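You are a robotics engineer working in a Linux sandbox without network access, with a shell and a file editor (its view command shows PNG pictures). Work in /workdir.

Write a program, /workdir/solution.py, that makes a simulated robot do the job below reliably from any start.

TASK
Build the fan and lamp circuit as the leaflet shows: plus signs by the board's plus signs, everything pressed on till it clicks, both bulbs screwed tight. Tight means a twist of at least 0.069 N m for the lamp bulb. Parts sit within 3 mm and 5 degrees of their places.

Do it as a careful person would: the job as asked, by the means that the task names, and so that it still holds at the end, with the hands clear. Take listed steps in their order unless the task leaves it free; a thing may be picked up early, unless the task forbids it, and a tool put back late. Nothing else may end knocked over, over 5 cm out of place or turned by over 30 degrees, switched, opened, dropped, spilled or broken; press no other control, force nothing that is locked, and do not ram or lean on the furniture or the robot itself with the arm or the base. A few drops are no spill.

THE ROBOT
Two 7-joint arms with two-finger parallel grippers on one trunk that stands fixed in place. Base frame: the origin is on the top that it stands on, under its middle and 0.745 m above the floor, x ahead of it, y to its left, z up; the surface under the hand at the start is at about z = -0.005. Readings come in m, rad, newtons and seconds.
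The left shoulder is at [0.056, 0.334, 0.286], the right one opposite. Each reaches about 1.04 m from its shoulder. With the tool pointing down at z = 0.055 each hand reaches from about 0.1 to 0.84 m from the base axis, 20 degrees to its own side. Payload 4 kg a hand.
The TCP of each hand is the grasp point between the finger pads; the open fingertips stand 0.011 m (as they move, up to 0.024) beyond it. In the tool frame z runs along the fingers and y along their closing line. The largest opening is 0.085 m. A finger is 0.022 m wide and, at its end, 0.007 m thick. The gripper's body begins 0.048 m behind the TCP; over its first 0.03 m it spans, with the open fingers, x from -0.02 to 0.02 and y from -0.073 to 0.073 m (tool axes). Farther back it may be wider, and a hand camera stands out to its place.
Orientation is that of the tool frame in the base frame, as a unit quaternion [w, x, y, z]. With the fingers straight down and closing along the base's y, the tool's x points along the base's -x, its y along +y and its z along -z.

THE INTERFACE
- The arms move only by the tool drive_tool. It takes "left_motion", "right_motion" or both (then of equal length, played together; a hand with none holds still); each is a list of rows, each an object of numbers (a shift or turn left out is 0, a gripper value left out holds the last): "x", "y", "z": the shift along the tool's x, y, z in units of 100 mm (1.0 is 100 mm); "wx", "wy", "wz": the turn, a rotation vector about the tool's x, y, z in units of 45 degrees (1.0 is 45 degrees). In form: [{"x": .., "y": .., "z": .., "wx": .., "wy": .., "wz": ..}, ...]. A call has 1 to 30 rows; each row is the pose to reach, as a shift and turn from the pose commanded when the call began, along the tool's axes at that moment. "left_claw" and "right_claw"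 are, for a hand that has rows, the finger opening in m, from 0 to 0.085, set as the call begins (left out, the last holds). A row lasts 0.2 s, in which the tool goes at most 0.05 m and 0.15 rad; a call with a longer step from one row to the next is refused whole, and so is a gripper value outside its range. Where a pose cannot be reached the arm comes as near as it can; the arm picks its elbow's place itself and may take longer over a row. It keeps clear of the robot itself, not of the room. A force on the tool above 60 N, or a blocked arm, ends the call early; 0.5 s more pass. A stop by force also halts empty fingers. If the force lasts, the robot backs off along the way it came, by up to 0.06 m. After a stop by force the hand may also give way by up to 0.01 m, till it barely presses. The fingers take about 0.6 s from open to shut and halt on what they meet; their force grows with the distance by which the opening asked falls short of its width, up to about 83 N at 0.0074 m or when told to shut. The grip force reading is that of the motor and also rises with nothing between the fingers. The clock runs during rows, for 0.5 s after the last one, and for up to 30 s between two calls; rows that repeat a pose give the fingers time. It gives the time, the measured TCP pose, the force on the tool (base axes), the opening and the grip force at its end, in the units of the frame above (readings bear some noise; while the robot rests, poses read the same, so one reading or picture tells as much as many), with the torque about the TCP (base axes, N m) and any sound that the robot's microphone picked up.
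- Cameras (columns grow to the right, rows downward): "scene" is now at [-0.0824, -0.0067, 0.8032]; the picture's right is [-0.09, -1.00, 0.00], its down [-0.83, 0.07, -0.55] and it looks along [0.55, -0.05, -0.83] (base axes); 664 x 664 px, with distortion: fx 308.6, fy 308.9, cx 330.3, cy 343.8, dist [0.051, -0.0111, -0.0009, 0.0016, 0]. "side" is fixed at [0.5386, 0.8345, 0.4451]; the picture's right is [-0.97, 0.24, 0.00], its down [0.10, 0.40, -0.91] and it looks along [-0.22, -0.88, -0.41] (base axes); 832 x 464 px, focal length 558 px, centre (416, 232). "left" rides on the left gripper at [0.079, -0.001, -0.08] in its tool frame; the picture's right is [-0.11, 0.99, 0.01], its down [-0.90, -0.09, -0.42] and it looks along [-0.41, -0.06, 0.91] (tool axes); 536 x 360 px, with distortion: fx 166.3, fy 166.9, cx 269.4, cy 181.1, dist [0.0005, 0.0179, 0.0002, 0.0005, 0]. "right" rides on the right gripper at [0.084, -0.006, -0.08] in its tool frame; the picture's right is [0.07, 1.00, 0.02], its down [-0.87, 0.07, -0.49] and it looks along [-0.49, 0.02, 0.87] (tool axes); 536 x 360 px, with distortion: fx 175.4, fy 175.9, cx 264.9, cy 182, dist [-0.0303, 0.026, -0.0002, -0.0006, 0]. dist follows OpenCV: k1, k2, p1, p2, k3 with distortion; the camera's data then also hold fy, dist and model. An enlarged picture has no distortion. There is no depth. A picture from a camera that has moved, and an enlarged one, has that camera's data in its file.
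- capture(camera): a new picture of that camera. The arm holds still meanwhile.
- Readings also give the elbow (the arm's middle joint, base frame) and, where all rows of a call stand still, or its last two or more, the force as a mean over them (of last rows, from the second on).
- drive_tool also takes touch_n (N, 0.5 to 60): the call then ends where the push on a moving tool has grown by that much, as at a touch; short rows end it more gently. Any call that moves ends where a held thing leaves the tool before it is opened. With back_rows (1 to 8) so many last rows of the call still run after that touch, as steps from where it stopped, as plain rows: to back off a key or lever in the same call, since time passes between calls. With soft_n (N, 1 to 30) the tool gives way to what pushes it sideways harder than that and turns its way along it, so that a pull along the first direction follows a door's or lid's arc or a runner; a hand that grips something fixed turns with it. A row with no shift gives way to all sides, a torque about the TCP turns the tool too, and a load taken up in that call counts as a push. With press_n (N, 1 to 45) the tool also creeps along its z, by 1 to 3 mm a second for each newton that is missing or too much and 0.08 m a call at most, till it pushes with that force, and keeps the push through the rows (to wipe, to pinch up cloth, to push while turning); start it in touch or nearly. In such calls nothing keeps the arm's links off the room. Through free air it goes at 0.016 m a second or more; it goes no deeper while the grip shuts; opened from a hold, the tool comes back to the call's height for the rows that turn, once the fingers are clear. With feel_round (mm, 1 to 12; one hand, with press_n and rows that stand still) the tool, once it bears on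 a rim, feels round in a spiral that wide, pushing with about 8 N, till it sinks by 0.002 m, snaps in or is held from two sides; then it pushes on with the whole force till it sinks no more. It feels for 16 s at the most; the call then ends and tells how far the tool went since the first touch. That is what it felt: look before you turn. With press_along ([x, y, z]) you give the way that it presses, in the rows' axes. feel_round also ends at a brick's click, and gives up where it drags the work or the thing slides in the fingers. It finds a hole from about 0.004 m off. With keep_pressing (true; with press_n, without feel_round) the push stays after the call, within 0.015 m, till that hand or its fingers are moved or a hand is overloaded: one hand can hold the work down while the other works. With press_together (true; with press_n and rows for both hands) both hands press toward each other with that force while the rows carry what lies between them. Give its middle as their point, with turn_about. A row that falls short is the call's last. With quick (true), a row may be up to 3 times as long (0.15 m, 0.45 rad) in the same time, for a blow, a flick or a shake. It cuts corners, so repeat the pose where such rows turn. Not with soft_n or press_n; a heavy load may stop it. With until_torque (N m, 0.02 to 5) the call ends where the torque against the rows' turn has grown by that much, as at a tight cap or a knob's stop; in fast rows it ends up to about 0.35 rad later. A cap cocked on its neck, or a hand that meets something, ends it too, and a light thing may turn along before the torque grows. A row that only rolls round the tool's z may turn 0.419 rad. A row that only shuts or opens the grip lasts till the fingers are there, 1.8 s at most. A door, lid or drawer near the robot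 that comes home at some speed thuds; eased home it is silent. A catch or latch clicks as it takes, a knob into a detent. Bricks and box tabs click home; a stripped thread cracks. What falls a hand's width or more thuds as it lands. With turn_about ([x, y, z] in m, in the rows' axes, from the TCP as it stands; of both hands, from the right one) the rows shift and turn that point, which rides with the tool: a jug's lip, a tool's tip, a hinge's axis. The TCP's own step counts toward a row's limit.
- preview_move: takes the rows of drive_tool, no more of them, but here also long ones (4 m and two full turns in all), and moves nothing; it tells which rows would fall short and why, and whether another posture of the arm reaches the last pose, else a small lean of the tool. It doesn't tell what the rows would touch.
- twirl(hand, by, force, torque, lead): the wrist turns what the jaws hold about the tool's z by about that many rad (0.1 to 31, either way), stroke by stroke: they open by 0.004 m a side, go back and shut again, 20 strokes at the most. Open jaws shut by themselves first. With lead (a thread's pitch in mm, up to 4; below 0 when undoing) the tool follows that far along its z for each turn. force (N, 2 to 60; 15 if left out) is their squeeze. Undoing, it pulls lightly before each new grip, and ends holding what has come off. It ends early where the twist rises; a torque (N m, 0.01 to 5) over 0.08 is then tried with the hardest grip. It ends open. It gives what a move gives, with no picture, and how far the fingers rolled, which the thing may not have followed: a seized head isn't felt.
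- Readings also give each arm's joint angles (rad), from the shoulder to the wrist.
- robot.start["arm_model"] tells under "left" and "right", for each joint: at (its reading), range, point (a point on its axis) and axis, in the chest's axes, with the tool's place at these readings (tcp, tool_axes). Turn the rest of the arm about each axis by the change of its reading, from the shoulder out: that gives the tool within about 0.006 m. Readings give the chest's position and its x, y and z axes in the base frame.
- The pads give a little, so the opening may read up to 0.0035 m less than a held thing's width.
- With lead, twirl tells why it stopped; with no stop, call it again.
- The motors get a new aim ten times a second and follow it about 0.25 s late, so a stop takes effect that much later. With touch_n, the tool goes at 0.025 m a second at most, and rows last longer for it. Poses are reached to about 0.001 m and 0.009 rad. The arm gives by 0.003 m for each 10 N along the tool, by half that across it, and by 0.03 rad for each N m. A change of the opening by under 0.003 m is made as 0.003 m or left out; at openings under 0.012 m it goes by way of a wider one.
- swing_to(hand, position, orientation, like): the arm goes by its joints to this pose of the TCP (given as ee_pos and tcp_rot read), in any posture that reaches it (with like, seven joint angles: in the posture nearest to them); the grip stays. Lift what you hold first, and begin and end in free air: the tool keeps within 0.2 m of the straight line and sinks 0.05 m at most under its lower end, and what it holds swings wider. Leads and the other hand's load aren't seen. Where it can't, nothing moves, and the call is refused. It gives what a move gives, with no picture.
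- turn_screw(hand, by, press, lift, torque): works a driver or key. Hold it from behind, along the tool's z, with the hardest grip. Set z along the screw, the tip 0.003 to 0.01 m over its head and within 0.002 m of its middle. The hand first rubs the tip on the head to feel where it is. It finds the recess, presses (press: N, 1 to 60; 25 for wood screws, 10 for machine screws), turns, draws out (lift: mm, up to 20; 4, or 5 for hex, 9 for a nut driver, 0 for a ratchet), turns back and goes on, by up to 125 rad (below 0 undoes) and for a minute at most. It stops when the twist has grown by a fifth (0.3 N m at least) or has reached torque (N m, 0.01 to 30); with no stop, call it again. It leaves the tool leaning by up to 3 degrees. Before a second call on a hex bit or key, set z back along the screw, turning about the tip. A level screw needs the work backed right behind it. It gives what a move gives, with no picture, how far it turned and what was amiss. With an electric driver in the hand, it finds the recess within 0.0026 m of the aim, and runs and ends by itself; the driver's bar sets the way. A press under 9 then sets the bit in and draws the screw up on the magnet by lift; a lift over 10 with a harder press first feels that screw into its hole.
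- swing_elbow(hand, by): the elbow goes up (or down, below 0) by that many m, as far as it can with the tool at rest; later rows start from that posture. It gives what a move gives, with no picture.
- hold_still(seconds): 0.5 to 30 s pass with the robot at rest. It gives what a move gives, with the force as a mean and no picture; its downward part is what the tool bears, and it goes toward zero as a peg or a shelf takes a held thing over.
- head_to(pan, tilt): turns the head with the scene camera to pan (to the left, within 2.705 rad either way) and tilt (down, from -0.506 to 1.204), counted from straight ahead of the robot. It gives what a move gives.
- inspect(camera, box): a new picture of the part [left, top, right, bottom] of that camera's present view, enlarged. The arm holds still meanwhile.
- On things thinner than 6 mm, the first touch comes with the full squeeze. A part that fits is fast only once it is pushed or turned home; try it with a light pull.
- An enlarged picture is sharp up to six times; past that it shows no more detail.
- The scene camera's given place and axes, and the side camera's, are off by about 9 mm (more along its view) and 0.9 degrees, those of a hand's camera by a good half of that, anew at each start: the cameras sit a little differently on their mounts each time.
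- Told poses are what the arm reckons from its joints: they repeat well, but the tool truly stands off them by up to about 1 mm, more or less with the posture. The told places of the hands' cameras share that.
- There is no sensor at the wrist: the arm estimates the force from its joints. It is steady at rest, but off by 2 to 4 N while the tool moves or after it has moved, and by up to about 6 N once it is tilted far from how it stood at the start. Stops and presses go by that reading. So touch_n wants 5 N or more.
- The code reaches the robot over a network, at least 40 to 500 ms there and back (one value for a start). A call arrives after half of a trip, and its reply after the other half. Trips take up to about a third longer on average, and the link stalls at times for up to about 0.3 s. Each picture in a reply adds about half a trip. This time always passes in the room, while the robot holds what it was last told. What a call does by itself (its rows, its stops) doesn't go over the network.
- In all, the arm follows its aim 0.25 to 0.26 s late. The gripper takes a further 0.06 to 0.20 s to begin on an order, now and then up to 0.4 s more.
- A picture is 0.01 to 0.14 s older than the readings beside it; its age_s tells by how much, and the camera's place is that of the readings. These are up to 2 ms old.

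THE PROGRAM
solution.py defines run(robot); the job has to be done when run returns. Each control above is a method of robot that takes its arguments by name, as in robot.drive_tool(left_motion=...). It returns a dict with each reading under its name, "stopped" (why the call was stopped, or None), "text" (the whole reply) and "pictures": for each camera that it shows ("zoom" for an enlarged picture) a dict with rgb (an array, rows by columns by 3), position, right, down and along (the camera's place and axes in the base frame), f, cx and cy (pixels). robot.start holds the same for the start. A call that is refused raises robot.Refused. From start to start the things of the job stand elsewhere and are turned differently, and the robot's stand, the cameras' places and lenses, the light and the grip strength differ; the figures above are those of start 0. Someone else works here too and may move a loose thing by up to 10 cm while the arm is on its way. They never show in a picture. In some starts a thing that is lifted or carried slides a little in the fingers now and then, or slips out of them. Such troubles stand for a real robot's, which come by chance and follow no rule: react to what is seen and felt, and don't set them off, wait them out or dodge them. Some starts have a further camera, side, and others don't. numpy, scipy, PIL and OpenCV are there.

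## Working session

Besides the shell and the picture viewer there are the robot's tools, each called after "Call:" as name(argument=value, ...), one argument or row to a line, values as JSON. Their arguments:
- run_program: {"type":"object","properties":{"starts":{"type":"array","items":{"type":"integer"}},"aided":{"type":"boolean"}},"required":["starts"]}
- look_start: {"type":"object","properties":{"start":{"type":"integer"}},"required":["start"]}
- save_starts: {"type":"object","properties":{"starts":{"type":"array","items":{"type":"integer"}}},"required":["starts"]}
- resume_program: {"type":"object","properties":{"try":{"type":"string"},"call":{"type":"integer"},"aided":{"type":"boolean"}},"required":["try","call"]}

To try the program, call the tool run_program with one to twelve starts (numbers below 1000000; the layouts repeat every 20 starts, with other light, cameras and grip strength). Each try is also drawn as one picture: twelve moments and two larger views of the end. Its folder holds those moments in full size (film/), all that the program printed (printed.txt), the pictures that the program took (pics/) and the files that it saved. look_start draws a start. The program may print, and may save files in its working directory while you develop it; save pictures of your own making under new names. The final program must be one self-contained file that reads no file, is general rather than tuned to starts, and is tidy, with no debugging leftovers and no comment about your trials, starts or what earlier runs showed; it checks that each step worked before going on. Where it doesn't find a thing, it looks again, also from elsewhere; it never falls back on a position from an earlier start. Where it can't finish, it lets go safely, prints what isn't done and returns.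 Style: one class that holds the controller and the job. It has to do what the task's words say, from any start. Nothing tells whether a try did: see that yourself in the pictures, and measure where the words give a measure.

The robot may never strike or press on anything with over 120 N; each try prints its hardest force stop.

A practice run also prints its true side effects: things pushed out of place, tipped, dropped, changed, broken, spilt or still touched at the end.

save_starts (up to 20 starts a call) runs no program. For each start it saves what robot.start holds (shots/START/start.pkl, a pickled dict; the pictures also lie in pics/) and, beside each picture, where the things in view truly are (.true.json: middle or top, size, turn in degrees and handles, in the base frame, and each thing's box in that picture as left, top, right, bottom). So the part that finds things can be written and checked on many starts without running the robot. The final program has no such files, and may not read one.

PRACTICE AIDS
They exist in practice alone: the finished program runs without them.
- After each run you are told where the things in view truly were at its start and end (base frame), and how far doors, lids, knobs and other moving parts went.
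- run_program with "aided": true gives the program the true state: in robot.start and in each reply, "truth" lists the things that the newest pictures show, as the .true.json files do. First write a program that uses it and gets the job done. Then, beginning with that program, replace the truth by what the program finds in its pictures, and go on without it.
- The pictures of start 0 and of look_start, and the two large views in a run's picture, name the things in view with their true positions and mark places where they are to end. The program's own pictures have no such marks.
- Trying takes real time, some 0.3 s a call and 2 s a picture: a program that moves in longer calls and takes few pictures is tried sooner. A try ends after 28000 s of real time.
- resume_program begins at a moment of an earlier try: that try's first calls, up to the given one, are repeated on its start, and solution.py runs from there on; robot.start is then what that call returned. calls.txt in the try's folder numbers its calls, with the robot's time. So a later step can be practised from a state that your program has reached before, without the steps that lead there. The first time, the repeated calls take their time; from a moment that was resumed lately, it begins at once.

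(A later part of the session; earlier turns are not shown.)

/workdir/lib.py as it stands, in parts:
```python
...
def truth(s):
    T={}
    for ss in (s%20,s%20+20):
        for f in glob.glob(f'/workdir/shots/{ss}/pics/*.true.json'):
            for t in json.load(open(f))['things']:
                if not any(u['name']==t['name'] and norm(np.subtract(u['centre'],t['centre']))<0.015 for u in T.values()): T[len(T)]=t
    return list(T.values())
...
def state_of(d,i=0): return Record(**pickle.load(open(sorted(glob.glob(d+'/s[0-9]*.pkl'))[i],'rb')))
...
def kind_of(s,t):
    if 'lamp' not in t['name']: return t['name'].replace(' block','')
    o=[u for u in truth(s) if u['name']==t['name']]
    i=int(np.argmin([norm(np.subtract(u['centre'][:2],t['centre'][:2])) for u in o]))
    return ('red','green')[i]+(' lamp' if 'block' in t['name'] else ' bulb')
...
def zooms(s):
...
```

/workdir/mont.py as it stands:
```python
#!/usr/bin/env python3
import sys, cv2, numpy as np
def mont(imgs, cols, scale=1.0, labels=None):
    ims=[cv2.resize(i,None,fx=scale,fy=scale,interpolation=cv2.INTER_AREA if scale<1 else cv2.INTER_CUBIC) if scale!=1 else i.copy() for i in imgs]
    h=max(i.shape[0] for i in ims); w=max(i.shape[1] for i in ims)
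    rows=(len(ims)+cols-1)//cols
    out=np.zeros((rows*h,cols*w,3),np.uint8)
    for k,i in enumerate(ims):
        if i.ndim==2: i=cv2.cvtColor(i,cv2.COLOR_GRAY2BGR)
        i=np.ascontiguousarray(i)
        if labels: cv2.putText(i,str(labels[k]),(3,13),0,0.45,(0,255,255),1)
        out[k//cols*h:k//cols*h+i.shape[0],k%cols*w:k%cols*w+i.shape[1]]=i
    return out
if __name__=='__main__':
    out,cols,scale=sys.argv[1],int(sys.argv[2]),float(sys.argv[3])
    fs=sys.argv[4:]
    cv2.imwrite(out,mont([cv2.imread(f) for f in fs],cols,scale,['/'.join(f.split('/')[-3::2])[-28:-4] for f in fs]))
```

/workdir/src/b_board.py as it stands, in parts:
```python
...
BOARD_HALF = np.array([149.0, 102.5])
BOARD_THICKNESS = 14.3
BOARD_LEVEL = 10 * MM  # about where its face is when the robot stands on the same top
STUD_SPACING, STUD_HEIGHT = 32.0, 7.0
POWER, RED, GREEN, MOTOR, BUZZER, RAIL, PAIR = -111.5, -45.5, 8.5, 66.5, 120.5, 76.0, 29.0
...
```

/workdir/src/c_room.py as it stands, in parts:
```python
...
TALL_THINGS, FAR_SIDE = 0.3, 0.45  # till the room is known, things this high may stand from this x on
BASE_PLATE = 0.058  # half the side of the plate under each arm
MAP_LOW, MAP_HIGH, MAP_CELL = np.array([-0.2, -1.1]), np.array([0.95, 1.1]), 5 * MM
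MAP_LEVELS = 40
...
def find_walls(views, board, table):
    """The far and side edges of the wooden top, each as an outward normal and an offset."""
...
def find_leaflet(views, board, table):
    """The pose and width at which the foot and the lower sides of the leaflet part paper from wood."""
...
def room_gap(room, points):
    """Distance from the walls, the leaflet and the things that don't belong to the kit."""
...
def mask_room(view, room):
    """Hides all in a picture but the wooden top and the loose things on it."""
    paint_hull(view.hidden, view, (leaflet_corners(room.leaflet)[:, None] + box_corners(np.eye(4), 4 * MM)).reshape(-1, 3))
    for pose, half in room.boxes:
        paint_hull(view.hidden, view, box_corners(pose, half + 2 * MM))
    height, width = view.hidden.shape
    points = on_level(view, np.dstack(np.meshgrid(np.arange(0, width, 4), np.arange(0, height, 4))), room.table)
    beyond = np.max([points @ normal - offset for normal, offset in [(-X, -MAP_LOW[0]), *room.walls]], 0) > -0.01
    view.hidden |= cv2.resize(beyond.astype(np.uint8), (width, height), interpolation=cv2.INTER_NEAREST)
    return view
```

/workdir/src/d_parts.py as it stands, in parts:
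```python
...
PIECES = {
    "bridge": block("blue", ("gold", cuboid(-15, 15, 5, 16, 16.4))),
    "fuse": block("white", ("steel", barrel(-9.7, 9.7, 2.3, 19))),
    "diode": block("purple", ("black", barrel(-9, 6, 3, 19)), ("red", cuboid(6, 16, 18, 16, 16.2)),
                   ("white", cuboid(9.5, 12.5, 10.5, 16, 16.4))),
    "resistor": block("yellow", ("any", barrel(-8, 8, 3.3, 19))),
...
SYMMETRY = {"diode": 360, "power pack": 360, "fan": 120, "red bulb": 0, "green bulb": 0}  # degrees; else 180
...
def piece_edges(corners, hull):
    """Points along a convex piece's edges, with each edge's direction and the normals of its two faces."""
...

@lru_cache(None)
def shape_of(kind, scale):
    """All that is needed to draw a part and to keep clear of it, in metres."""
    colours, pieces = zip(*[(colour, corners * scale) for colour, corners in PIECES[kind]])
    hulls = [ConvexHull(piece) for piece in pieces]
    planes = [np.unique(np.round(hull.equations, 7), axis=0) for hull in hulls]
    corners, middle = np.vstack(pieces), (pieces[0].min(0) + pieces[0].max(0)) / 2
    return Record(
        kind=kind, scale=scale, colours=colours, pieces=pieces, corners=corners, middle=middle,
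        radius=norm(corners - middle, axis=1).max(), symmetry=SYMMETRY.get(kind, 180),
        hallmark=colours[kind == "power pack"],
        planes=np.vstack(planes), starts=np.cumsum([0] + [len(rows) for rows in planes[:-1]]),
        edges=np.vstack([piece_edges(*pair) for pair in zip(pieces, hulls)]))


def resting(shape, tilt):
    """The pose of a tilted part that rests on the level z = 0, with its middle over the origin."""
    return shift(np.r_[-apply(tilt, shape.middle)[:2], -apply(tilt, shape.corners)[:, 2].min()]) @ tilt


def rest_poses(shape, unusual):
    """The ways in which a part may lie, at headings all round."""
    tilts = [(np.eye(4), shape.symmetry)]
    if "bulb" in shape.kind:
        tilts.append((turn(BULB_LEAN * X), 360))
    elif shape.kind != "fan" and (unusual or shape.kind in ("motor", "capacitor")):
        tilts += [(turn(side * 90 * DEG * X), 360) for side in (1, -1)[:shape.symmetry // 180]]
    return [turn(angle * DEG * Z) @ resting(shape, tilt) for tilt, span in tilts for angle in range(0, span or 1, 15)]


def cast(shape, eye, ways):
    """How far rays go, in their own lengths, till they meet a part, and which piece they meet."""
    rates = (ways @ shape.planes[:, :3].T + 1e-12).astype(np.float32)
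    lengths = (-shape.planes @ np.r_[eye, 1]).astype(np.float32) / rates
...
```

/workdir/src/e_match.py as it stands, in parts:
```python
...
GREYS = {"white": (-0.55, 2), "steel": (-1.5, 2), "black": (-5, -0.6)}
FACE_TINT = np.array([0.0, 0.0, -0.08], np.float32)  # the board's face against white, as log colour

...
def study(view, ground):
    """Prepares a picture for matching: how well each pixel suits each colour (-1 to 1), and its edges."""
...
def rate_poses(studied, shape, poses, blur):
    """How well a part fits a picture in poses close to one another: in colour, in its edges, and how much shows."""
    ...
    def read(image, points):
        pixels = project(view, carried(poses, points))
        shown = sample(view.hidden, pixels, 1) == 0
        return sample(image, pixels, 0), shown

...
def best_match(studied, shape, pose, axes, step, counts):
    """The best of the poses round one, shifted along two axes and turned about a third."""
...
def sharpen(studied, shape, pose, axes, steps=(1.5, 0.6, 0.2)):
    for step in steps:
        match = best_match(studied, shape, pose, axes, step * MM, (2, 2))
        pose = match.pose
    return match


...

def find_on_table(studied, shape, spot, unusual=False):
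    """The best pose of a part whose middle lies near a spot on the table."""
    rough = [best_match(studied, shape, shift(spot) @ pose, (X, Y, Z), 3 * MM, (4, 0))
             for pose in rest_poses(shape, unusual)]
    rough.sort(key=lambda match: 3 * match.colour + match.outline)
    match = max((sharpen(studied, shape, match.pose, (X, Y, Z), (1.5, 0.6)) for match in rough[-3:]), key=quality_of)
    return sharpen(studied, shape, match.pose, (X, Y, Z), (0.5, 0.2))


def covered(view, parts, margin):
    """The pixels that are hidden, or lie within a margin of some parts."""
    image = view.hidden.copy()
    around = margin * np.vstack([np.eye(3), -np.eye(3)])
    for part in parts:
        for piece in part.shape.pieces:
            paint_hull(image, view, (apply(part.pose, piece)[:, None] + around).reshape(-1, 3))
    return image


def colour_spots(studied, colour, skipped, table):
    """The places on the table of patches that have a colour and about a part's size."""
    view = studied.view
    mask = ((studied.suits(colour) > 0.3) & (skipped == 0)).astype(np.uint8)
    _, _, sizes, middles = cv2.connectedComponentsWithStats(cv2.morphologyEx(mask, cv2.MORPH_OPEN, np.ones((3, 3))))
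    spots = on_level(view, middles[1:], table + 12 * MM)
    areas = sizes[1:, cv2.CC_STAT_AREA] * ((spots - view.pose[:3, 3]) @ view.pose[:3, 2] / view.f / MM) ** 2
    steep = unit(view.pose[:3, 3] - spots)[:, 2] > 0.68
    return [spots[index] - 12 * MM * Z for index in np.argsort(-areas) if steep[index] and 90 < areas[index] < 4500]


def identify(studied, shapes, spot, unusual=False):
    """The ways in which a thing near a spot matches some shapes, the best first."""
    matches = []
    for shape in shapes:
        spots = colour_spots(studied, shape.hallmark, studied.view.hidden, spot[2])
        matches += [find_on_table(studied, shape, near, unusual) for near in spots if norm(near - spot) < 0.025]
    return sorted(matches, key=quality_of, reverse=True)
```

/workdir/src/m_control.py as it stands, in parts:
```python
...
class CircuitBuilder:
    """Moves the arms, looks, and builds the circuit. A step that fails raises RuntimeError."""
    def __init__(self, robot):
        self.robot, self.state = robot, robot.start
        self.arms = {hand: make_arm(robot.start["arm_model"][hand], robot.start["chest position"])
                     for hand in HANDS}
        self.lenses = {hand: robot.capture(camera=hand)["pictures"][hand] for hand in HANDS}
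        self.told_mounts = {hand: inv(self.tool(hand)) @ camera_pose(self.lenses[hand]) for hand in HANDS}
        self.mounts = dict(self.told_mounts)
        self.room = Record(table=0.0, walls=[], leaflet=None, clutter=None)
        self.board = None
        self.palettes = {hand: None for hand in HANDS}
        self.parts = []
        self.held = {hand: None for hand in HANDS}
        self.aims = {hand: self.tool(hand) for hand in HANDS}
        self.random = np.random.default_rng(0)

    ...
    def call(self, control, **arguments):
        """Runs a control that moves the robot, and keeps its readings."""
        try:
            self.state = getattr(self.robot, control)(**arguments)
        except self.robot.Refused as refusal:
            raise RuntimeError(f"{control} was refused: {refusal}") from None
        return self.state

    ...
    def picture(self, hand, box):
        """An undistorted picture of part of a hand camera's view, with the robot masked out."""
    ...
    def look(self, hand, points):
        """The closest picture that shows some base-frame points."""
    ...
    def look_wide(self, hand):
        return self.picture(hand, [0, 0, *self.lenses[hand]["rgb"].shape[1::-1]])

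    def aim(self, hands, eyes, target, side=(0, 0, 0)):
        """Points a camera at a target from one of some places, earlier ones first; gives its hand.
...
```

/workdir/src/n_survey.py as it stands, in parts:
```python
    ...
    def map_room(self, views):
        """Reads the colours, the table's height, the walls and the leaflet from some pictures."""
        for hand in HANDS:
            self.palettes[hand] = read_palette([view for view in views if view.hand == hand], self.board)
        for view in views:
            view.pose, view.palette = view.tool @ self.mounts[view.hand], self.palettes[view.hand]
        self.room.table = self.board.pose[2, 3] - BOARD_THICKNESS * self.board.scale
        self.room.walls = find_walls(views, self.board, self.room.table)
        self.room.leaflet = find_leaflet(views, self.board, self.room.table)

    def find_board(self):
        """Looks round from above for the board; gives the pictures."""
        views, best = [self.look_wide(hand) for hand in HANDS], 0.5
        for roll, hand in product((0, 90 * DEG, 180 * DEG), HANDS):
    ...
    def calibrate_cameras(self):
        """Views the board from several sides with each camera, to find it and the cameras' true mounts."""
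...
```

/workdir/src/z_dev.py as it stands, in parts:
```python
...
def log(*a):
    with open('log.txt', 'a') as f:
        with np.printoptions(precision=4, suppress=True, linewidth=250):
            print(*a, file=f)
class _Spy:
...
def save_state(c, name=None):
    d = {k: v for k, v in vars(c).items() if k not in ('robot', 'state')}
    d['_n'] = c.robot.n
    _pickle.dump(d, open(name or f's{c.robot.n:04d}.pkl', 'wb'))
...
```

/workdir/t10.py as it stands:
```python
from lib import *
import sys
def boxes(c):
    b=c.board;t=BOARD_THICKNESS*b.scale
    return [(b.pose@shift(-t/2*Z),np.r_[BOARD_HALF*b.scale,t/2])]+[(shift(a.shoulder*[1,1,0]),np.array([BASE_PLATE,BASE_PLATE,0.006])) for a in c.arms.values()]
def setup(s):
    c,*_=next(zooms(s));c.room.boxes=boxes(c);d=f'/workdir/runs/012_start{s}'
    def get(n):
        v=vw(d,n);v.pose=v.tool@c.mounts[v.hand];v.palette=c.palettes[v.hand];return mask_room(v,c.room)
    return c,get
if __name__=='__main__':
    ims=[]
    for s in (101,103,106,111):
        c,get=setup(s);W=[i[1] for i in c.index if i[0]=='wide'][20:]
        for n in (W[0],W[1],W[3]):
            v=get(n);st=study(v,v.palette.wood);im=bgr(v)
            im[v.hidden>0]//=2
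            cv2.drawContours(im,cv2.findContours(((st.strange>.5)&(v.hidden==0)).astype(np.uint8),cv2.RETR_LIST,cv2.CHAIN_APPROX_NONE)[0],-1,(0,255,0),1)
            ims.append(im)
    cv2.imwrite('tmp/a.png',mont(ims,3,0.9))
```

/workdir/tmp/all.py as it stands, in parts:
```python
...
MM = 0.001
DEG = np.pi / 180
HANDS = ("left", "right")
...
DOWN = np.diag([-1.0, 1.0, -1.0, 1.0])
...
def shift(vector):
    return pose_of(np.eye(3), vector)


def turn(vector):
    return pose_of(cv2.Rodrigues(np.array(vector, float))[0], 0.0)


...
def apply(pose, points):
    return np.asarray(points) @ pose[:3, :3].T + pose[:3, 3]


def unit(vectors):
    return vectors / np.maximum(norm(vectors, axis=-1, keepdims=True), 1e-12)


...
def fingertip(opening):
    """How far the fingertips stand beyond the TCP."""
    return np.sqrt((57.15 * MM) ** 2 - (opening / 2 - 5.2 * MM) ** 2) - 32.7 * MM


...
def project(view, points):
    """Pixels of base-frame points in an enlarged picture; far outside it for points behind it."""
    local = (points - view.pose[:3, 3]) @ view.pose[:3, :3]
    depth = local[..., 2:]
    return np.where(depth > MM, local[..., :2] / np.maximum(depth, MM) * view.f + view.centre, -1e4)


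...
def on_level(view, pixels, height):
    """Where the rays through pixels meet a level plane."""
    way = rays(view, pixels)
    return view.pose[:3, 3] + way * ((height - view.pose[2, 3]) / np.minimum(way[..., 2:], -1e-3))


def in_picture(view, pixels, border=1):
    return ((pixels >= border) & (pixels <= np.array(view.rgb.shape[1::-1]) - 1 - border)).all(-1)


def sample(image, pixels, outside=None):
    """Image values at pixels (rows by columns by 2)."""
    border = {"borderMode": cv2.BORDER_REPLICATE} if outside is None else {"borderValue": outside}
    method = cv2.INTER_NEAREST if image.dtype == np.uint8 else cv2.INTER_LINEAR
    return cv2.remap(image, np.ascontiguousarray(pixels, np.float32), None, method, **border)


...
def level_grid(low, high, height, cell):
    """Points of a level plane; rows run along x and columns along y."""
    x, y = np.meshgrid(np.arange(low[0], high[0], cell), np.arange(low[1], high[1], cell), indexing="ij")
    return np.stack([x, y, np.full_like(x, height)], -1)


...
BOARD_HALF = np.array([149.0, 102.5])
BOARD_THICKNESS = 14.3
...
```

View /workdir/tmp/a.png

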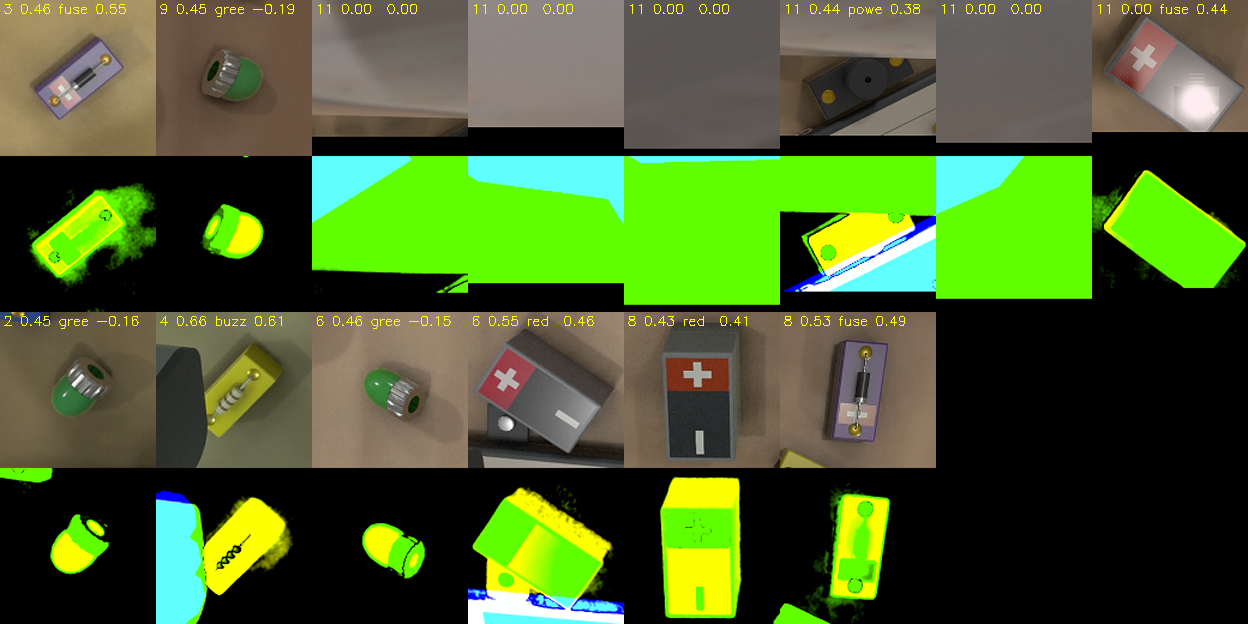

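```bash
cd /workdir && python - <<'E'
p='/workdir/src/d_parts.py';s=open(p).read()
a=s.index("@lru_cache(None)\ndef shape_of");b=s.index("def resting")
s=s[:a]+'''@lru_cache(None)
def shape_of(kind, scale):
    """All that is needed to draw a part and to keep clear of it, in metres."""
    colours, pieces = zip(*[(colour, corners * scale) for colour, corners in PIECES[kind]])
    hulls = [ConvexHull(piece) for piece in pieces]
    planes = [np.unique(np.round(hull.equations, 7), axis=0) for hull in hulls]
    middles = np.array([(piece.min(0) + piece.max(0)) / 2 for piece in pieces])
    corners, telling = np.vstack(pieces), colours.index("red") if kind == "power pack" else 0
    return Record(
        kind=kind, scale=scale, colours=colours, pieces=pieces, corners=corners, middle=middles[0],
        radius=norm(corners - middles[0], axis=1).max(), symmetry=SYMMETRY.get(kind, 180),
        middles=middles, halves=np.array([np.ptp(piece, axis=0) / 2 for piece in pieces]),
        hallmark=colours[telling], hallmark_place=middles[telling],
        planes=np.vstack(planes), starts=np.cumsum([0] + [len(rows) for rows in planes[:-1]]),
        edges=np.vstack([piece_edges(*pair) for pair in zip(pieces, hulls)]))


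def middle_of(part):
    return apply(part.pose, part.shape.middle)


def top_of(part):
    return apply(part.pose, part.shape.corners)[:, 2].max()


def part_gap(part, points):
    """Signed distance from the boxes round a part's pieces."""
    local = (points - part.pose[:3, 3]) @ part.pose[:3, :3]
    beyond = np.abs(local[..., None, :] - part.shape.middles) - part.shape.halves
    return (norm(np.maximum(beyond, 0), axis=-1) + np.minimum(beyond.max(-1), 0)).min(-1)


'''+s[b:]
open(p,'w').write(s)

p='/workdir/src/e_match.py';s=open(p).read()
a=s.index("def find_on_table");b=s.index("def covered")
s=s[:a]+'''def find_resting(studied, shape, spot, level, unusual):
    """The best pose of a part that rests on a level, with its hallmark seen in the direction of a spot."""
    pixel, rough = project(studied.view, spot), []
    for pose in rest_poses(shape, unusual):
        mark = apply(pose, shape.hallmark_place)
        moved = shift(on_level(studied.view, pixel, level + mark[2]) - mark) @ pose
        rough.append(best_match(studied, shape, moved, (X, Y, Z), 3 * MM, (4, 0)))
    rough.sort(key=lambda match: 3 * match.colour + match.outline)
    if rough[-1].colour < 0.1:
        return rough[-1]
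    match = max((sharpen(studied, shape, match.pose, (X, Y, Z), (1.5, 0.6)) for match in rough[-3:]), key=quality_of)
    return sharpen(studied, shape, match.pose, (X, Y, Z), (0.5, 0.2))


'''+s[b:]
s=s.replace('"""The places on the table of patches','"""The places, just above the table, of patches')
s=s.replace("return [spots[index] - 12 * MM * Z for index","return [spots[index] for index")
a=s.index("def identify")
s=s[:a]+'''def identify(studied, shapes, spot, level, unusual):
    """The ways in which a thing near a spot matches some shapes."""
    return [find_resting(studied, shape, near, level, unusual) for shape in shapes
            for near in colour_spots(studied, shape.hallmark, studied.view.hidden, level) if norm(near - spot) < 0.035]


def map_clutter(sights, table):
    """Where the wooden top is bare, and a grid of distances from whatever else stands on it.

    A thing is taken to reach as high as no picture shows wood behind it.
    """
    grid = level_grid(MAP_LOW, MAP_HIGH, table, MAP_CELL)
    codes = [(1 + (sight.strange > 0.5).astype(np.uint8)) * (sight.view.hidden == 0) for sight in sights]
    votes = np.array([sample(code, project(sight.view, grid), 0) for sight, code in zip(sights, codes)])
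    bare = (votes == 1).sum(0) > 0.15 * (votes == 2).sum(0)
    taken = ndimage.binary_opening((votes == 2).any(0) & ~bare, np.ones((2, 2)))
    columns = grid[taken][:, None] + np.arange(MAP_LEVELS)[:, None] * MAP_CELL * Z
    clear = np.zeros(columns.shape[:2], bool)
    for sight, code in zip(sights, codes):
        pixels = np.clip(np.round(project(sight.view, columns)).astype(int) + 1, 0, np.add(code.shape[::-1], 1))
        clear |= np.pad(ndimage.binary_erosion(code == 1, iterations=2), 1)[pixels[..., 1], pixels[..., 0]]
    free = np.ones((*bare.shape, MAP_LEVELS), bool)
    free[taken] = np.cumsum(clear, axis=1) > 0
    return bare, ((ndimage.distance_transform_edt(free) - 0.5) * MAP_CELL).astype(np.float32)
'''
open(p,'w').write(s)

p='/workdir/src/c_room.py';s=open(p).read()
s=s.replace("np.array([-0.2, -1.1]), np.array([0.95, 1.1]), 5 * MM","np.array([0.08, -1.0]), np.array([0.85, 0.9]), 5 * MM")
s=s.replace("BASE_PLATE = 0.058  # half the side of the plate under each arm","BASE_PLATE = np.array([0.058, 0.058, 0.006])  # half sizes of the plate under each arm\nNEAR_EDGE = -0.13  # no part lies behind this x")
s=s.replace("(-X, -MAP_LOW[0])","(-X, -NEAR_EDGE)")
open(p,'w').write(s)
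E
cat > src/f_grasp.py <<'E'


# ---------------------------------------------------------------- grasps and the leaflet's steps

PAD_HALF = 11 * MM
HOVER = 0.11  # the hand comes and goes this far above a grasp
PITCHES = (0, 10, 20, 30, 40)
ROLLS = (0, 15, 30, 45, 50, 55, 60, 75, 90, 105, 120, 130, 145, 165, 180)
STEPS = (
    ("bridge", "middle bridge"), ("bridge", "corner bridge"), ("bridge", "near bridge"),
    ("diode", "diode"), ("fuse", "fuse"), ("resistor", "left resistor"), ("resistor", "right resistor"),
    ("buzzer", "buzzer"), ("capacitor", "capacitor"), ("red lamp", "left lamp"), ("green lamp", "right lamp"),
    ("motor", "motor"), ("red bulb", "left lamp"), ("green bulb", "right lamp"), ("fan", "motor"),
    ("power pack", "power pack"),
)
# Heights above the board, at scale 1, at which a part's underside first touches and at which it is home.
HEIGHTS = {"red bulb": (25, 16), "green bulb": (25, 16), "fan": (52, 42)}
BLOCK_HEIGHTS = (9, 0)


def is_round(shape):
    return shape.kind in HEIGHTS


@lru_cache(None)
def grasps_of(kind, scale):
    """Tool poses in a part's frame. The fingertips go as deep as keeps them off the faces it may rest on."""
    shape, grasps = shape_of(kind, scale), []
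    halves = shape.halves[1 if "bulb" in kind else 0]
    for yaw in range(0, 360, 30 if is_round(shape) else 90):
        by_ends = yaw % 180 == 90
        half, width = halves[int(by_ends)], 2 * halves[1 - by_ends]
        leans = ROLLS if by_ends and kind != "fan" else PITCHES
        for lean in np.unique(np.r_[leans, np.negative(leans)]) * DEG:
            lift = 11 * scale if kind == "fan" else 2.2 * MM if abs(lean) > 40 * DEG or "bulb" in kind else 3.5 * MM
            sink, spread = PAD_HALF * np.abs([np.sin(lean), np.cos(lean)])
            tips = [-np.sign(lean) * min(sink, max(half - 2.2 * MM - spread, 0)), 0, lift + sink]
            if abs(lean) > 90 * DEG:
                tips[2] = min(tips[2] + 2 * spread, 2 * halves[2] - 2.2 * MM - sink) if abs(lean) > 120 * DEG else tips[2]
            pose = turn(yaw * DEG * Z) @ shift(tips) @ turn(lean * Y) @ DOWN @ shift(-fingertip(width) * Z)
            grasps.append(Record(pose=pose, width=width, lean=lean, cost=0.7 * (by_ends and not is_round(shape))))
    return grasps


def lean_of(tools):
    """The angle between the fingers and straight down."""
    return np.arccos(np.clip(-tools[..., 2, 2], -1, 1))


def cost_of(option):
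    return option.cost
E
python - <<'E'
p='/workdir/src/n_survey.py';s=open(p).read()
s=s.replace('''        self.room.leaflet = find_leaflet(views, self.board, self.room.table)
''','''        self.room.leaflet = find_leaflet(views, self.board, self.room.table)
        half = np.r_[BOARD_HALF, BOARD_THICKNESS / 2] * self.board.scale
        self.room.boxes = [(self.board.pose @ shift(-half[2] * Z), half)]
        self.room.boxes += [(shift(arm.shoulder * [1, 1, 0]), BASE_PLATE) for arm in self.arms.values()]
''')
s+='''
    # ------------------------------------------------------------ keeping track of the parts

    def loose_parts(self):
        return [part for part in self.parts if part.slot is None]

    def lacking(self, kind):
        """How many parts of a kind have yet to be found."""
        return sum(step[0] == kind for step in STEPS) - sum(part.shape.kind == kind for part in self.parts)

    def forget(self, parts):
        self.parts = [part for part in self.parts if not any(part is other for other in parts)]

    def study_table(self, view):
        mask_room(view, self.room)
        view.hidden = covered(view, [part for part in self.parts if part.slot], 2 * MM)
        return study(view, view.palette.wood)

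    def close_up(self, hand, spot, radius=0.055):
        return self.study_table(self.look(hand, spot + radius * np.array([X, -X, Y, -Y])))

    def spot_parts(self, studied, matches, unusual):
        """Takes a close look at each thing in a picture that may be an unknown part; adds to the matches."""
        shapes = [shape_of(kind, self.board.scale) for kind in sorted({kind for kind, _ in self.to_do})]
        skipped, tried = covered(studied.view, self.parts, 3 * MM), []
        for colour in sorted({shape.hallmark for shape in shapes}, key=lambda name: (name in GREYS, name)):
            for spot in colour_spots(studied, colour, skipped, self.room.table):
                settled = any(match.quality > 0.58 and part_gap(match, spot) < 0.012 for match in matches)
                clutter = unusual and room_gap(self.room, spot) < 0
                if not (settled or clutter or any(norm(spot - other) < 0.02 for other in tried)):
                    tried.append(spot)
                    found = identify(self.close_up(studied.view.hand, spot), shapes, spot, self.room.table, unusual)
                    matches += [match for match in found if match.quality > 0.4 and match.shown > 0.6]

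    def adopt(self, matches, surplus=0):
        """Takes the best matches for parts, as far as such parts are lacking; tells whether there were any."""
        count = len(self.parts)
        for match in sorted(matches, key=quality_of, reverse=True):
            apart = all(part_gap(part, middle_of(match)) > 5 * MM and part_gap(match, middle_of(part)) > 5 * MM
                        for part in self.parts)
            if apart and self.lacking(match.shape.kind) + surplus * (match.quality > 0.55) > 0:
                self.parts.append(Record(shape=match.shape, pose=match.pose, slot=None, quality=match.quality))
        return len(self.parts) > count

    def look_over(self, target, offset):
        """Pictures of the table round a target, from about a given offset: a whole one and its quarters."""
        eyes = np.linspace(target + offset, [0.33, 0.7 * target[1], 0.42], 5)
        hand = self.aim(HANDS, eyes, target)
        if hand is None:
            return []
        size = np.array(self.lenses[hand]["rgb"].shape[1::-1])
        corners = np.array(list(product((0, 0.46), (0, 0.36)))) * size
        return [self.look_wide(hand)] + [self.picture(hand, [*corner, *(corner + 0.54 * size)]) for corner in corners]

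    def survey(self, offset):
        """Looks over the table all round the board for the parts, and maps the other things."""
        matches = []
        for station in STATIONS:
            views = self.look_over(apply(self.board.pose, station), offset)
            self.overviews += [Record(**{**vars(view), "hidden": view.hidden.copy()}) for view in views[:1]]
            self.room.walls = find_walls(self.overviews, self.board, self.room.table)
            for view in views:
                studied = self.study_table(view)
                self.sights.append(Record(view=view, strange=studied.strange))
                if view is not views[0]:
                    self.spot_parts(studied, matches, False)
        self.adopt(matches)
        for sight in self.sights:
            sight.view.hidden = covered(mask_room(sight.view, self.room), self.parts, 4 * MM)
        self.room.bare, self.room.clutter = map_clutter(self.sights, self.room.table)
        self.matches = matches

    def review(self, views):
        """Brings the loose parts up to date with some studied pictures; tells whether anything had changed."""
        matches, count = [], len(self.parts)
        for studied in views:
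            self.forget([part for part in self.loose_parts() if is_gone(studied, part)])
        gone = len(self.parts) < count
        for studied in views:
            self.spot_parts(studied, matches, True)
        return self.adopt(matches, 1) or gone

    def search_near(self, spot, kind):
        """Looks for a lost part round a spot, from several sides if need be."""
        for offset in SEARCH_OFFSETS:
            if self.lacking(kind) > 0:
                views = self.look_over(np.r_[spot[:2], self.room.table], 0.85 * offset)
                self.review([self.study_table(view) for view in views[1:]])
'''
open(p,'w').write(s)
p='/workdir/src/e_match.py';s=open(p).read()
s=s.replace('''def covered(view''','''def is_gone(studied, part):
    """Whether a picture plainly shows that a part is no longer in its place."""
    view = studied.view
    if not in_picture(view, project(view, middle_of(part))) or unit(view.pose[:3, 3] - middle_of(part))[2] < 0.7:
        return False
    colour, _, shown = rate_poses(studied, part.shape, part.pose[None], MM)
    return shown[0] > 0.7 and colour[0] < 0


def covered(view''')
s=s.replace('''FACE_TINT =''','''# Places round the board (in its frame) at which to look for parts, and where to look from.
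STATIONS = ((-0.32, 0.13, 0), (-0.3, -0.15, 0), (0, -0.2, 0), (0.3, -0.15, 0), (0.32, 0.13, 0))
SEARCH_OFFSETS = np.array([[0, 0, 0.35], [0.14, 0.05, 0.32], [0.02, -0.15, 0.32], [-0.05, 0.15, 0.32]])
FACE_TINT =''')
open(p,'w').write(s)
p='/workdir/src/m_control.py';s=open(p).read()
s=s.replace("leaflet=None, clutter=None)","leaflet=None, boxes=[], bare=None, clutter=None)")
s=s.replace("        self.parts = []\n","        self.overviews, self.sights = [], []\n        self.parts, self.to_do = [], list(STEPS)\n")
open(p,'w').write(s)
p='/workdir/src/z_dev.py';s=open(p).read()
s+='''
def startup(robot):
    c=CircuitBuilder(_Spy(robot))
    c.overviews=c.find_board();c.map_room(c.overviews)
    c.overviews+=c.calibrate_cameras();c.map_room(c.overviews);log('board',c.board.pose[:3,3],c.board.scale,'cpu',_time.process_time())
    for o in SEARCH_OFFSETS:
        if any(c.lacking(k) for k in PIECES): c.survey(o);log('survey',[k for k in PIECES if c.lacking(k)],'cpu',_time.process_time())
    for p in c.parts: log(p.shape.kind,middle_of(p),round(p.quality,2))
    c.call('hold_still',seconds=0.5);save_state(c);log('real',_time.time()-_T0,c.robot.real)
    return c
'''
open(p,'w').write(s)
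E
cat > x5.py <<'E'
def run(robot):
    try: startup(robot)
    except Exception: log(_tb.format_exc());print('EXC')
E
cat > t14.py <<'E'
from t10 import *
ims=[]
for s in (101,106,111):
    c,get=setup(s);t0=time.time();S=[];M=[]
    W=[i[1] for i in c.index if i[0]=='wide'][20:]+[i[1] for i in c.index if i[0]=='tile']
    for n in W:
        v=get(n);S.append(Record(view=v,strange=study(v,v.palette.wood).strange))
    for cc,v,k,t in zooms(s):
        mask_room(v,c.room);m=identify(study(v,v.palette.wood),[shape_of(k,c.board.scale)],np.array(t['centre']),c.room.table,False)
        if m:M.append(max(m,key=quality_of))
        if k=='power pack':print(k,[round(x.quality,2) for x in m])
    t1=time.time()
    for x in S:x.view.hidden=covered(x.view,M,4*MM)
    t2=time.time();bare,cl=map_clutter(S,c.room.table);print(t1-t0,t2-t1,time.time()-t2)
    H=(cl<0).sum(2);im=cv2.applyColorMap((H*6).astype(np.uint8),cv2.COLORMAP_JET);im[H==0]=0;im[bare]=90;ims.append(im[::-1,::-1])
cv2.imwrite('tmp/a.png',mont(ims,2,1.7))
E
OMP_NUM_THREADS=1 python t14.py
```

```text
Traceback (most recent call last):
  File "/workdir/t14.py", line 4, in <module>
    c,get=setup(s);t0=time.time();S=[];M=[]
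          ~~~~~^^^
  File "/workdir/t10.py", line 7, in setup
    c,*_=next(zooms(s));c.room.boxes=boxes(c);d=f'/workdir/runs/012_start{s}'
                                     ~~~~~^^^
  File "/workdir/t10.py", line 5, in boxes
    return [(b.pose@shift(-t/2*Z),np.r_[BOARD_HALF*b.scale,t/2])]+[(shift(a.shoulder*[1,1,0]),np.array([BASE_PLATE,BASE_PLATE,0.006])) for a in c.arms.values()]
                                                                                              ~~~~~~~~^^^^^^^^^^^^^^^^^^^^^^^^^^^^^^^
ValueError: setting an array element with a sequence. The requested array has an inhomogeneous shape after 1 dimensions. The detected shape was (3,) + inhomogeneous part.
```

View /workdir/tmp/a.png

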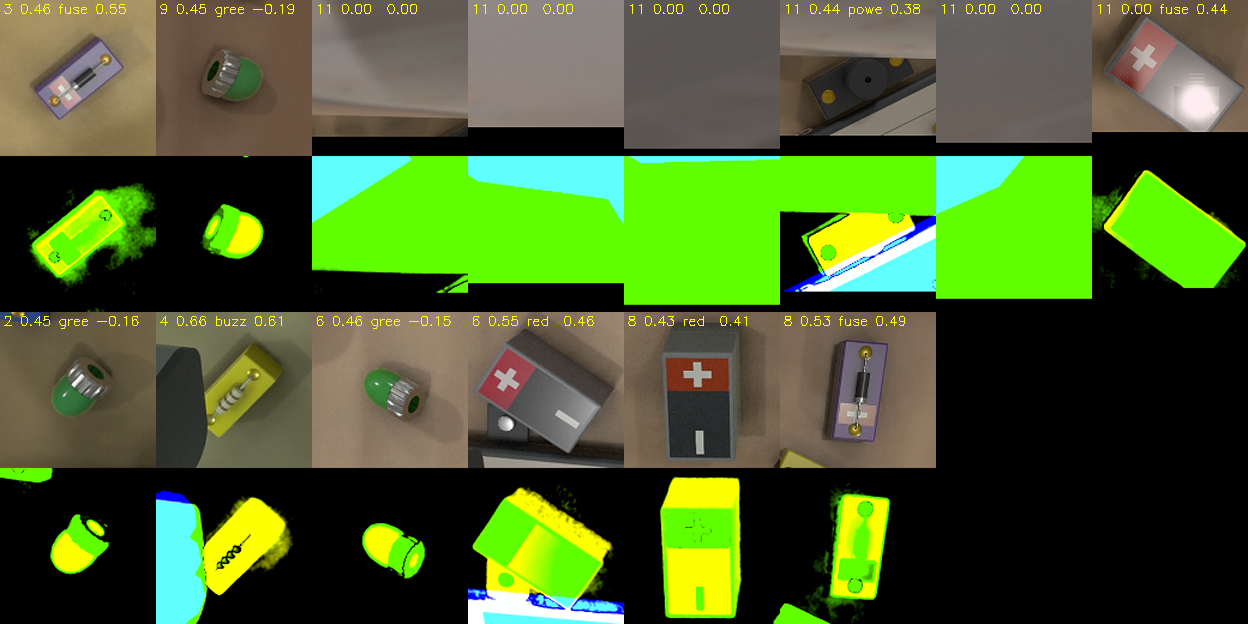

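```bash
cd /workdir && sed -i 's/np.array(\[BASE_PLATE,BASE_PLATE,0.006\])/BASE_PLATE/' t10.py && rm tmp/a.png; OMP_NUM_THREADS=1 python t14.py
```

```text
power pack [np.float64(0.82)]
power pack [np.float64(0.82)]
6.177310943603516 0.08882880210876465 0.25847935676574707
power pack [np.float64(0.55)]
power pack [np.float64(0.84)]
5.690544366836548 0.0856468677520752 0.32321858406066895
power pack []
power pack [np.float64(0.46)]
5.241038799285889 0.07008695602416992 0.38881373405456543
```

View /workdir/tmp/a.png

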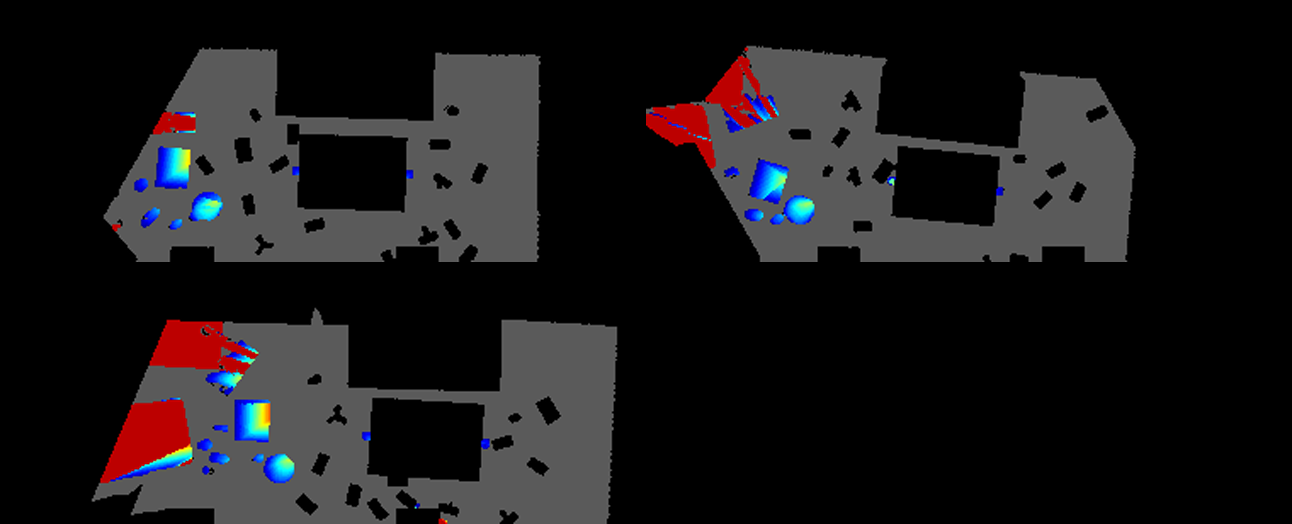

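```bash
cd /workdir && python - <<'E'
p='/workdir/src/n_survey.py';s=open(p).read()
s=s.replace('''        half = np.r_[BOARD_HALF, BOARD_THICKNESS / 2] * self.board.scale
        self.room.boxes = [(self.board.pose @ shift(-half[2] * Z), half)]
''','''        foot = self.board.pose @ shift(-BOARD_THICKNESS * self.board.scale * Z)
        halves = np.array([np.r_[BOARD_HALF, BOARD_THICKNESS / 2], BOARD_LUGS]) * self.board.scale
        self.room.boxes = [(foot @ shift(half[2] * Z), half) for half in halves]
''')
open(p,'w').write(s)
p='/workdir/src/b_board.py';s=open(p).read()
s=s.replace("BOARD_THICKNESS = 14.3\n","BOARD_THICKNESS = 14.3\nBOARD_LUGS = (171, 11, 3.5)  # half sizes of a box round the two lugs that hold it to the table\n")
open(p,'w').write(s)
E
cat src/*.py x5.py > solution.py; python -c "import ast;ast.parse(open('solution.py').read())"; python -m pyflakes solution.py 2>&1 | head
```

```text
python3.13: No module named pyflakes
```

Call:
run_program(
  starts=[120,117],
)

```text
start 120: the program ran to its end; ended at 211 s after 140 calls; force stops 0; side effects: none; picture: runs/013_start120/film.png
truly, at the start (base frame, m): bridge block middle [0.368, 0.147, 0.003], turned 83.0 degrees; bridge block middle [0.254, -0.3, 0.003], turned -177.0 degrees; bridge block middle [0.325, 0.389, 0.003], turned 108.0 degrees; fuse block middle [0.465, 0.152, 0.005], turned 81.0 degrees; diode block middle [0.268, -0.368, 0.005], turned -16.0 degrees; resistor block middle [0.107, 0.06, 0.005], turned 176.0 degrees; resistor block middle [0.388, -0.279, 0.005], turned 159.0 degrees; capacitor block middle [0.252, 0.312, 0.005], turned -75.0 degrees; buzzer block middle [0.46, -0.482, 0.007], turned 164.0 degrees; lamp block middle [0.534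, 0.287, 0.007], turned 124.0 degrees; lamp block middle [0.114, -0.219, 0.007], turned 63.0 degrees; motor block middle [0.22, 0.151, 0.005], turned 46.0 degrees; lamp bulb middle [0.589, -0.29, 0.005], turned -57.0 degrees; lamp bulb middle [0.268, 0.267, 0.005], turned 99.0 degrees; fan middle [0.236, -0.236, 0.007], turned -131.0 degrees; power pack middle [0.201, 0.199, 0.009], turned -83.0 degrees
truly, at the end (base frame, m): bridge block middle [0.368, 0.147, 0.003], turned 83.0 degrees; bridge block middle [0.254, -0.3, 0.003], turned -177.0 degrees; bridge block middle [0.325, 0.389, 0.003], turned 108.0 degrees; fuse block middle [0.465, 0.152, 0.005], turned 81.0 degrees; diode block middle [0.268, -0.368, 0.005], turned -16.0 degrees; resistor block middle [0.107, 0.06, 0.005], turned 176.0 degrees; resistor block middle [0.388, -0.279, 0.005], turned 159.0 degrees; capacitor block middle [0.252, 0.312, 0.005], turned -75.0 degrees; buzzer block middle [0.46, -0.482, 0.007], turned 164.0 degrees; lamp block middle [0.534, 0.287, 0.007], turned 124.0 degrees; lamp block middle [0.114, -0.219, 0.007], turned 63.0 degrees; motor block middle [0.22, 0.151, 0.005], turned 46.0 degrees; lamp bulb middle [0.589, -0.29, 0.005], turned -57.0 degrees; lamp bulb middle [0.268, 0.267, 0.005], turned 99.0 degrees; fan middle [0.236, -0.236, 0.007], turned -131.0 degrees; power pack middle [0.201, 0.199, 0.009], turned -83.0 degrees

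start 117: the program ran to its end; ended at 257 s after 143 calls; force stops 0; side effects: none; picture: runs/013_start117/film.png
truly, at the start (base frame, m): bridge block middle [0.181, -0.173, 0.004], turned 119.0 degrees; bridge block middle [0.317, 0.027, 0.004], turned -162.0 degrees; bridge block middle [0.109, -0.428, 0.004], turned -165.0 degrees; fuse block middle [0.397, -0.671, 0.006], turned 74.0 degrees; diode block middle [0.171, -0.071, 0.007], turned -116.0 degrees; resistor block middle [0.229, -0.802, 0.007], turned 132.0 degrees; resistor block middle [0.345, -0.042, 0.007], turned 12.0 degrees; capacitor block middle [0.292, -0.608, 0.007], turned -115.0 degrees; buzzer block middle [0.123, -0.695, 0.009], turned 150.0 degrees; lamp block middle [0.097, -0.041, 0.008], turned -43.0 degrees; lamp block middle [0.131, -0.259, 0.008], turned -174.0 degrees; motor block middle [0.367, -0.571, 0.007], turned 33.0 degrees; lamp bulb middle [0.501, -0.706, 0.006], turned -109.0 degrees; lamp bulb middle [0.369, -0.098, 0.006], turned 86.0 degrees; fan middle [0.539, -0.025, 0.008], turned 11.0 degrees; power pack middle [0.027, -0.644, 0.011], turned 58.0 degrees
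truly, at the end (base frame, m): bridge block middle [0.181, -0.173, 0.004], turned 119.0 degrees; bridge block middle [0.317, 0.027, 0.004], turned -162.0 degrees; bridge block middle [0.109, -0.428, 0.004], turned -165.0 degrees; fuse block middle [0.397, -0.671, 0.006], turned 74.0 degrees; diode block middle [0.171, -0.071, 0.007], turned -116.0 degrees; resistor block middle [0.229, -0.802, 0.007], turned 132.0 degrees; resistor block middle [0.345, -0.042, 0.007], turned 12.0 degrees; capacitor block middle [0.292, -0.608, 0.007], turned -115.0 degrees; buzzer block middle [0.123, -0.695, 0.009], turned 150.0 degrees; lamp block middle [0.097, -0.041, 0.008], turned -43.0 degrees; lamp block middle [0.131, -0.259, 0.008], turned -174.0 degrees; motor block middle [0.367, -0.571, 0.007], turned 33.0 degrees; lamp bulb middle [0.501, -0.706, 0.006], turned -109.0 degrees; lamp bulb middle [0.369, -0.098, 0.006], turned 86.0 degrees; fan middle [0.539, -0.025, 0.008], turned 11.0 degrees; power pack middle [0.027, -0.644, 0.011], turned 58.0 degrees
```

```bash
cd /workdir && cat > chk.py <<'E'
from lib import *
import sys
for d in sorted(glob.glob(f'runs/{sys.argv[1]}_*')):
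    s=int(d.split('start')[1]);L=open(d+'/log.txt').read().split('\n')
    try:c=state_of(d)
    except IndexError: print(s,'no state',L[-3:]);continue
    E=[];bad=[]
    for t in truth(s):
        if t['name']=='leaflet':continue
        k=kind_of(s,t);e=[(norm(apply(p.pose,(p.shape.corners.min(0)+p.shape.corners.max(0))/2*([0,0,1] if k=='fan' else 1))[:2]-t['centre'][:2]),p.quality) for p in c.parts if p.shape.kind==k]
        e=min(e,default=(9,0));E.append(e)
        if e[0]>(0.003 if k!='fan' else 0.01):bad.append((k,round(e[0],3)))
    print(s,'bad',bad,'minq %.2f'%min(e[1] for e in E),[l[:60] for l in L if l.startswith(('survey','real'))],'walls',len(c.room.walls))
E
python chk.py 013; ls -la runs/013_start120/s*.pkl
```

```text
117 bad [] minq 0.61 ['survey [] cpu 37.009068829', 'real 209.5654911994934 174.07222843170166'] walls 2
120 bad [] minq 0.59 ['survey [] cpu 30.254738065', 'real 172.84757709503174 144.04757738113403'] walls 2
-rw-r--r-- 1 agent agent 65910184 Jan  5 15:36 runs/013_start120/s0140.pkl
```

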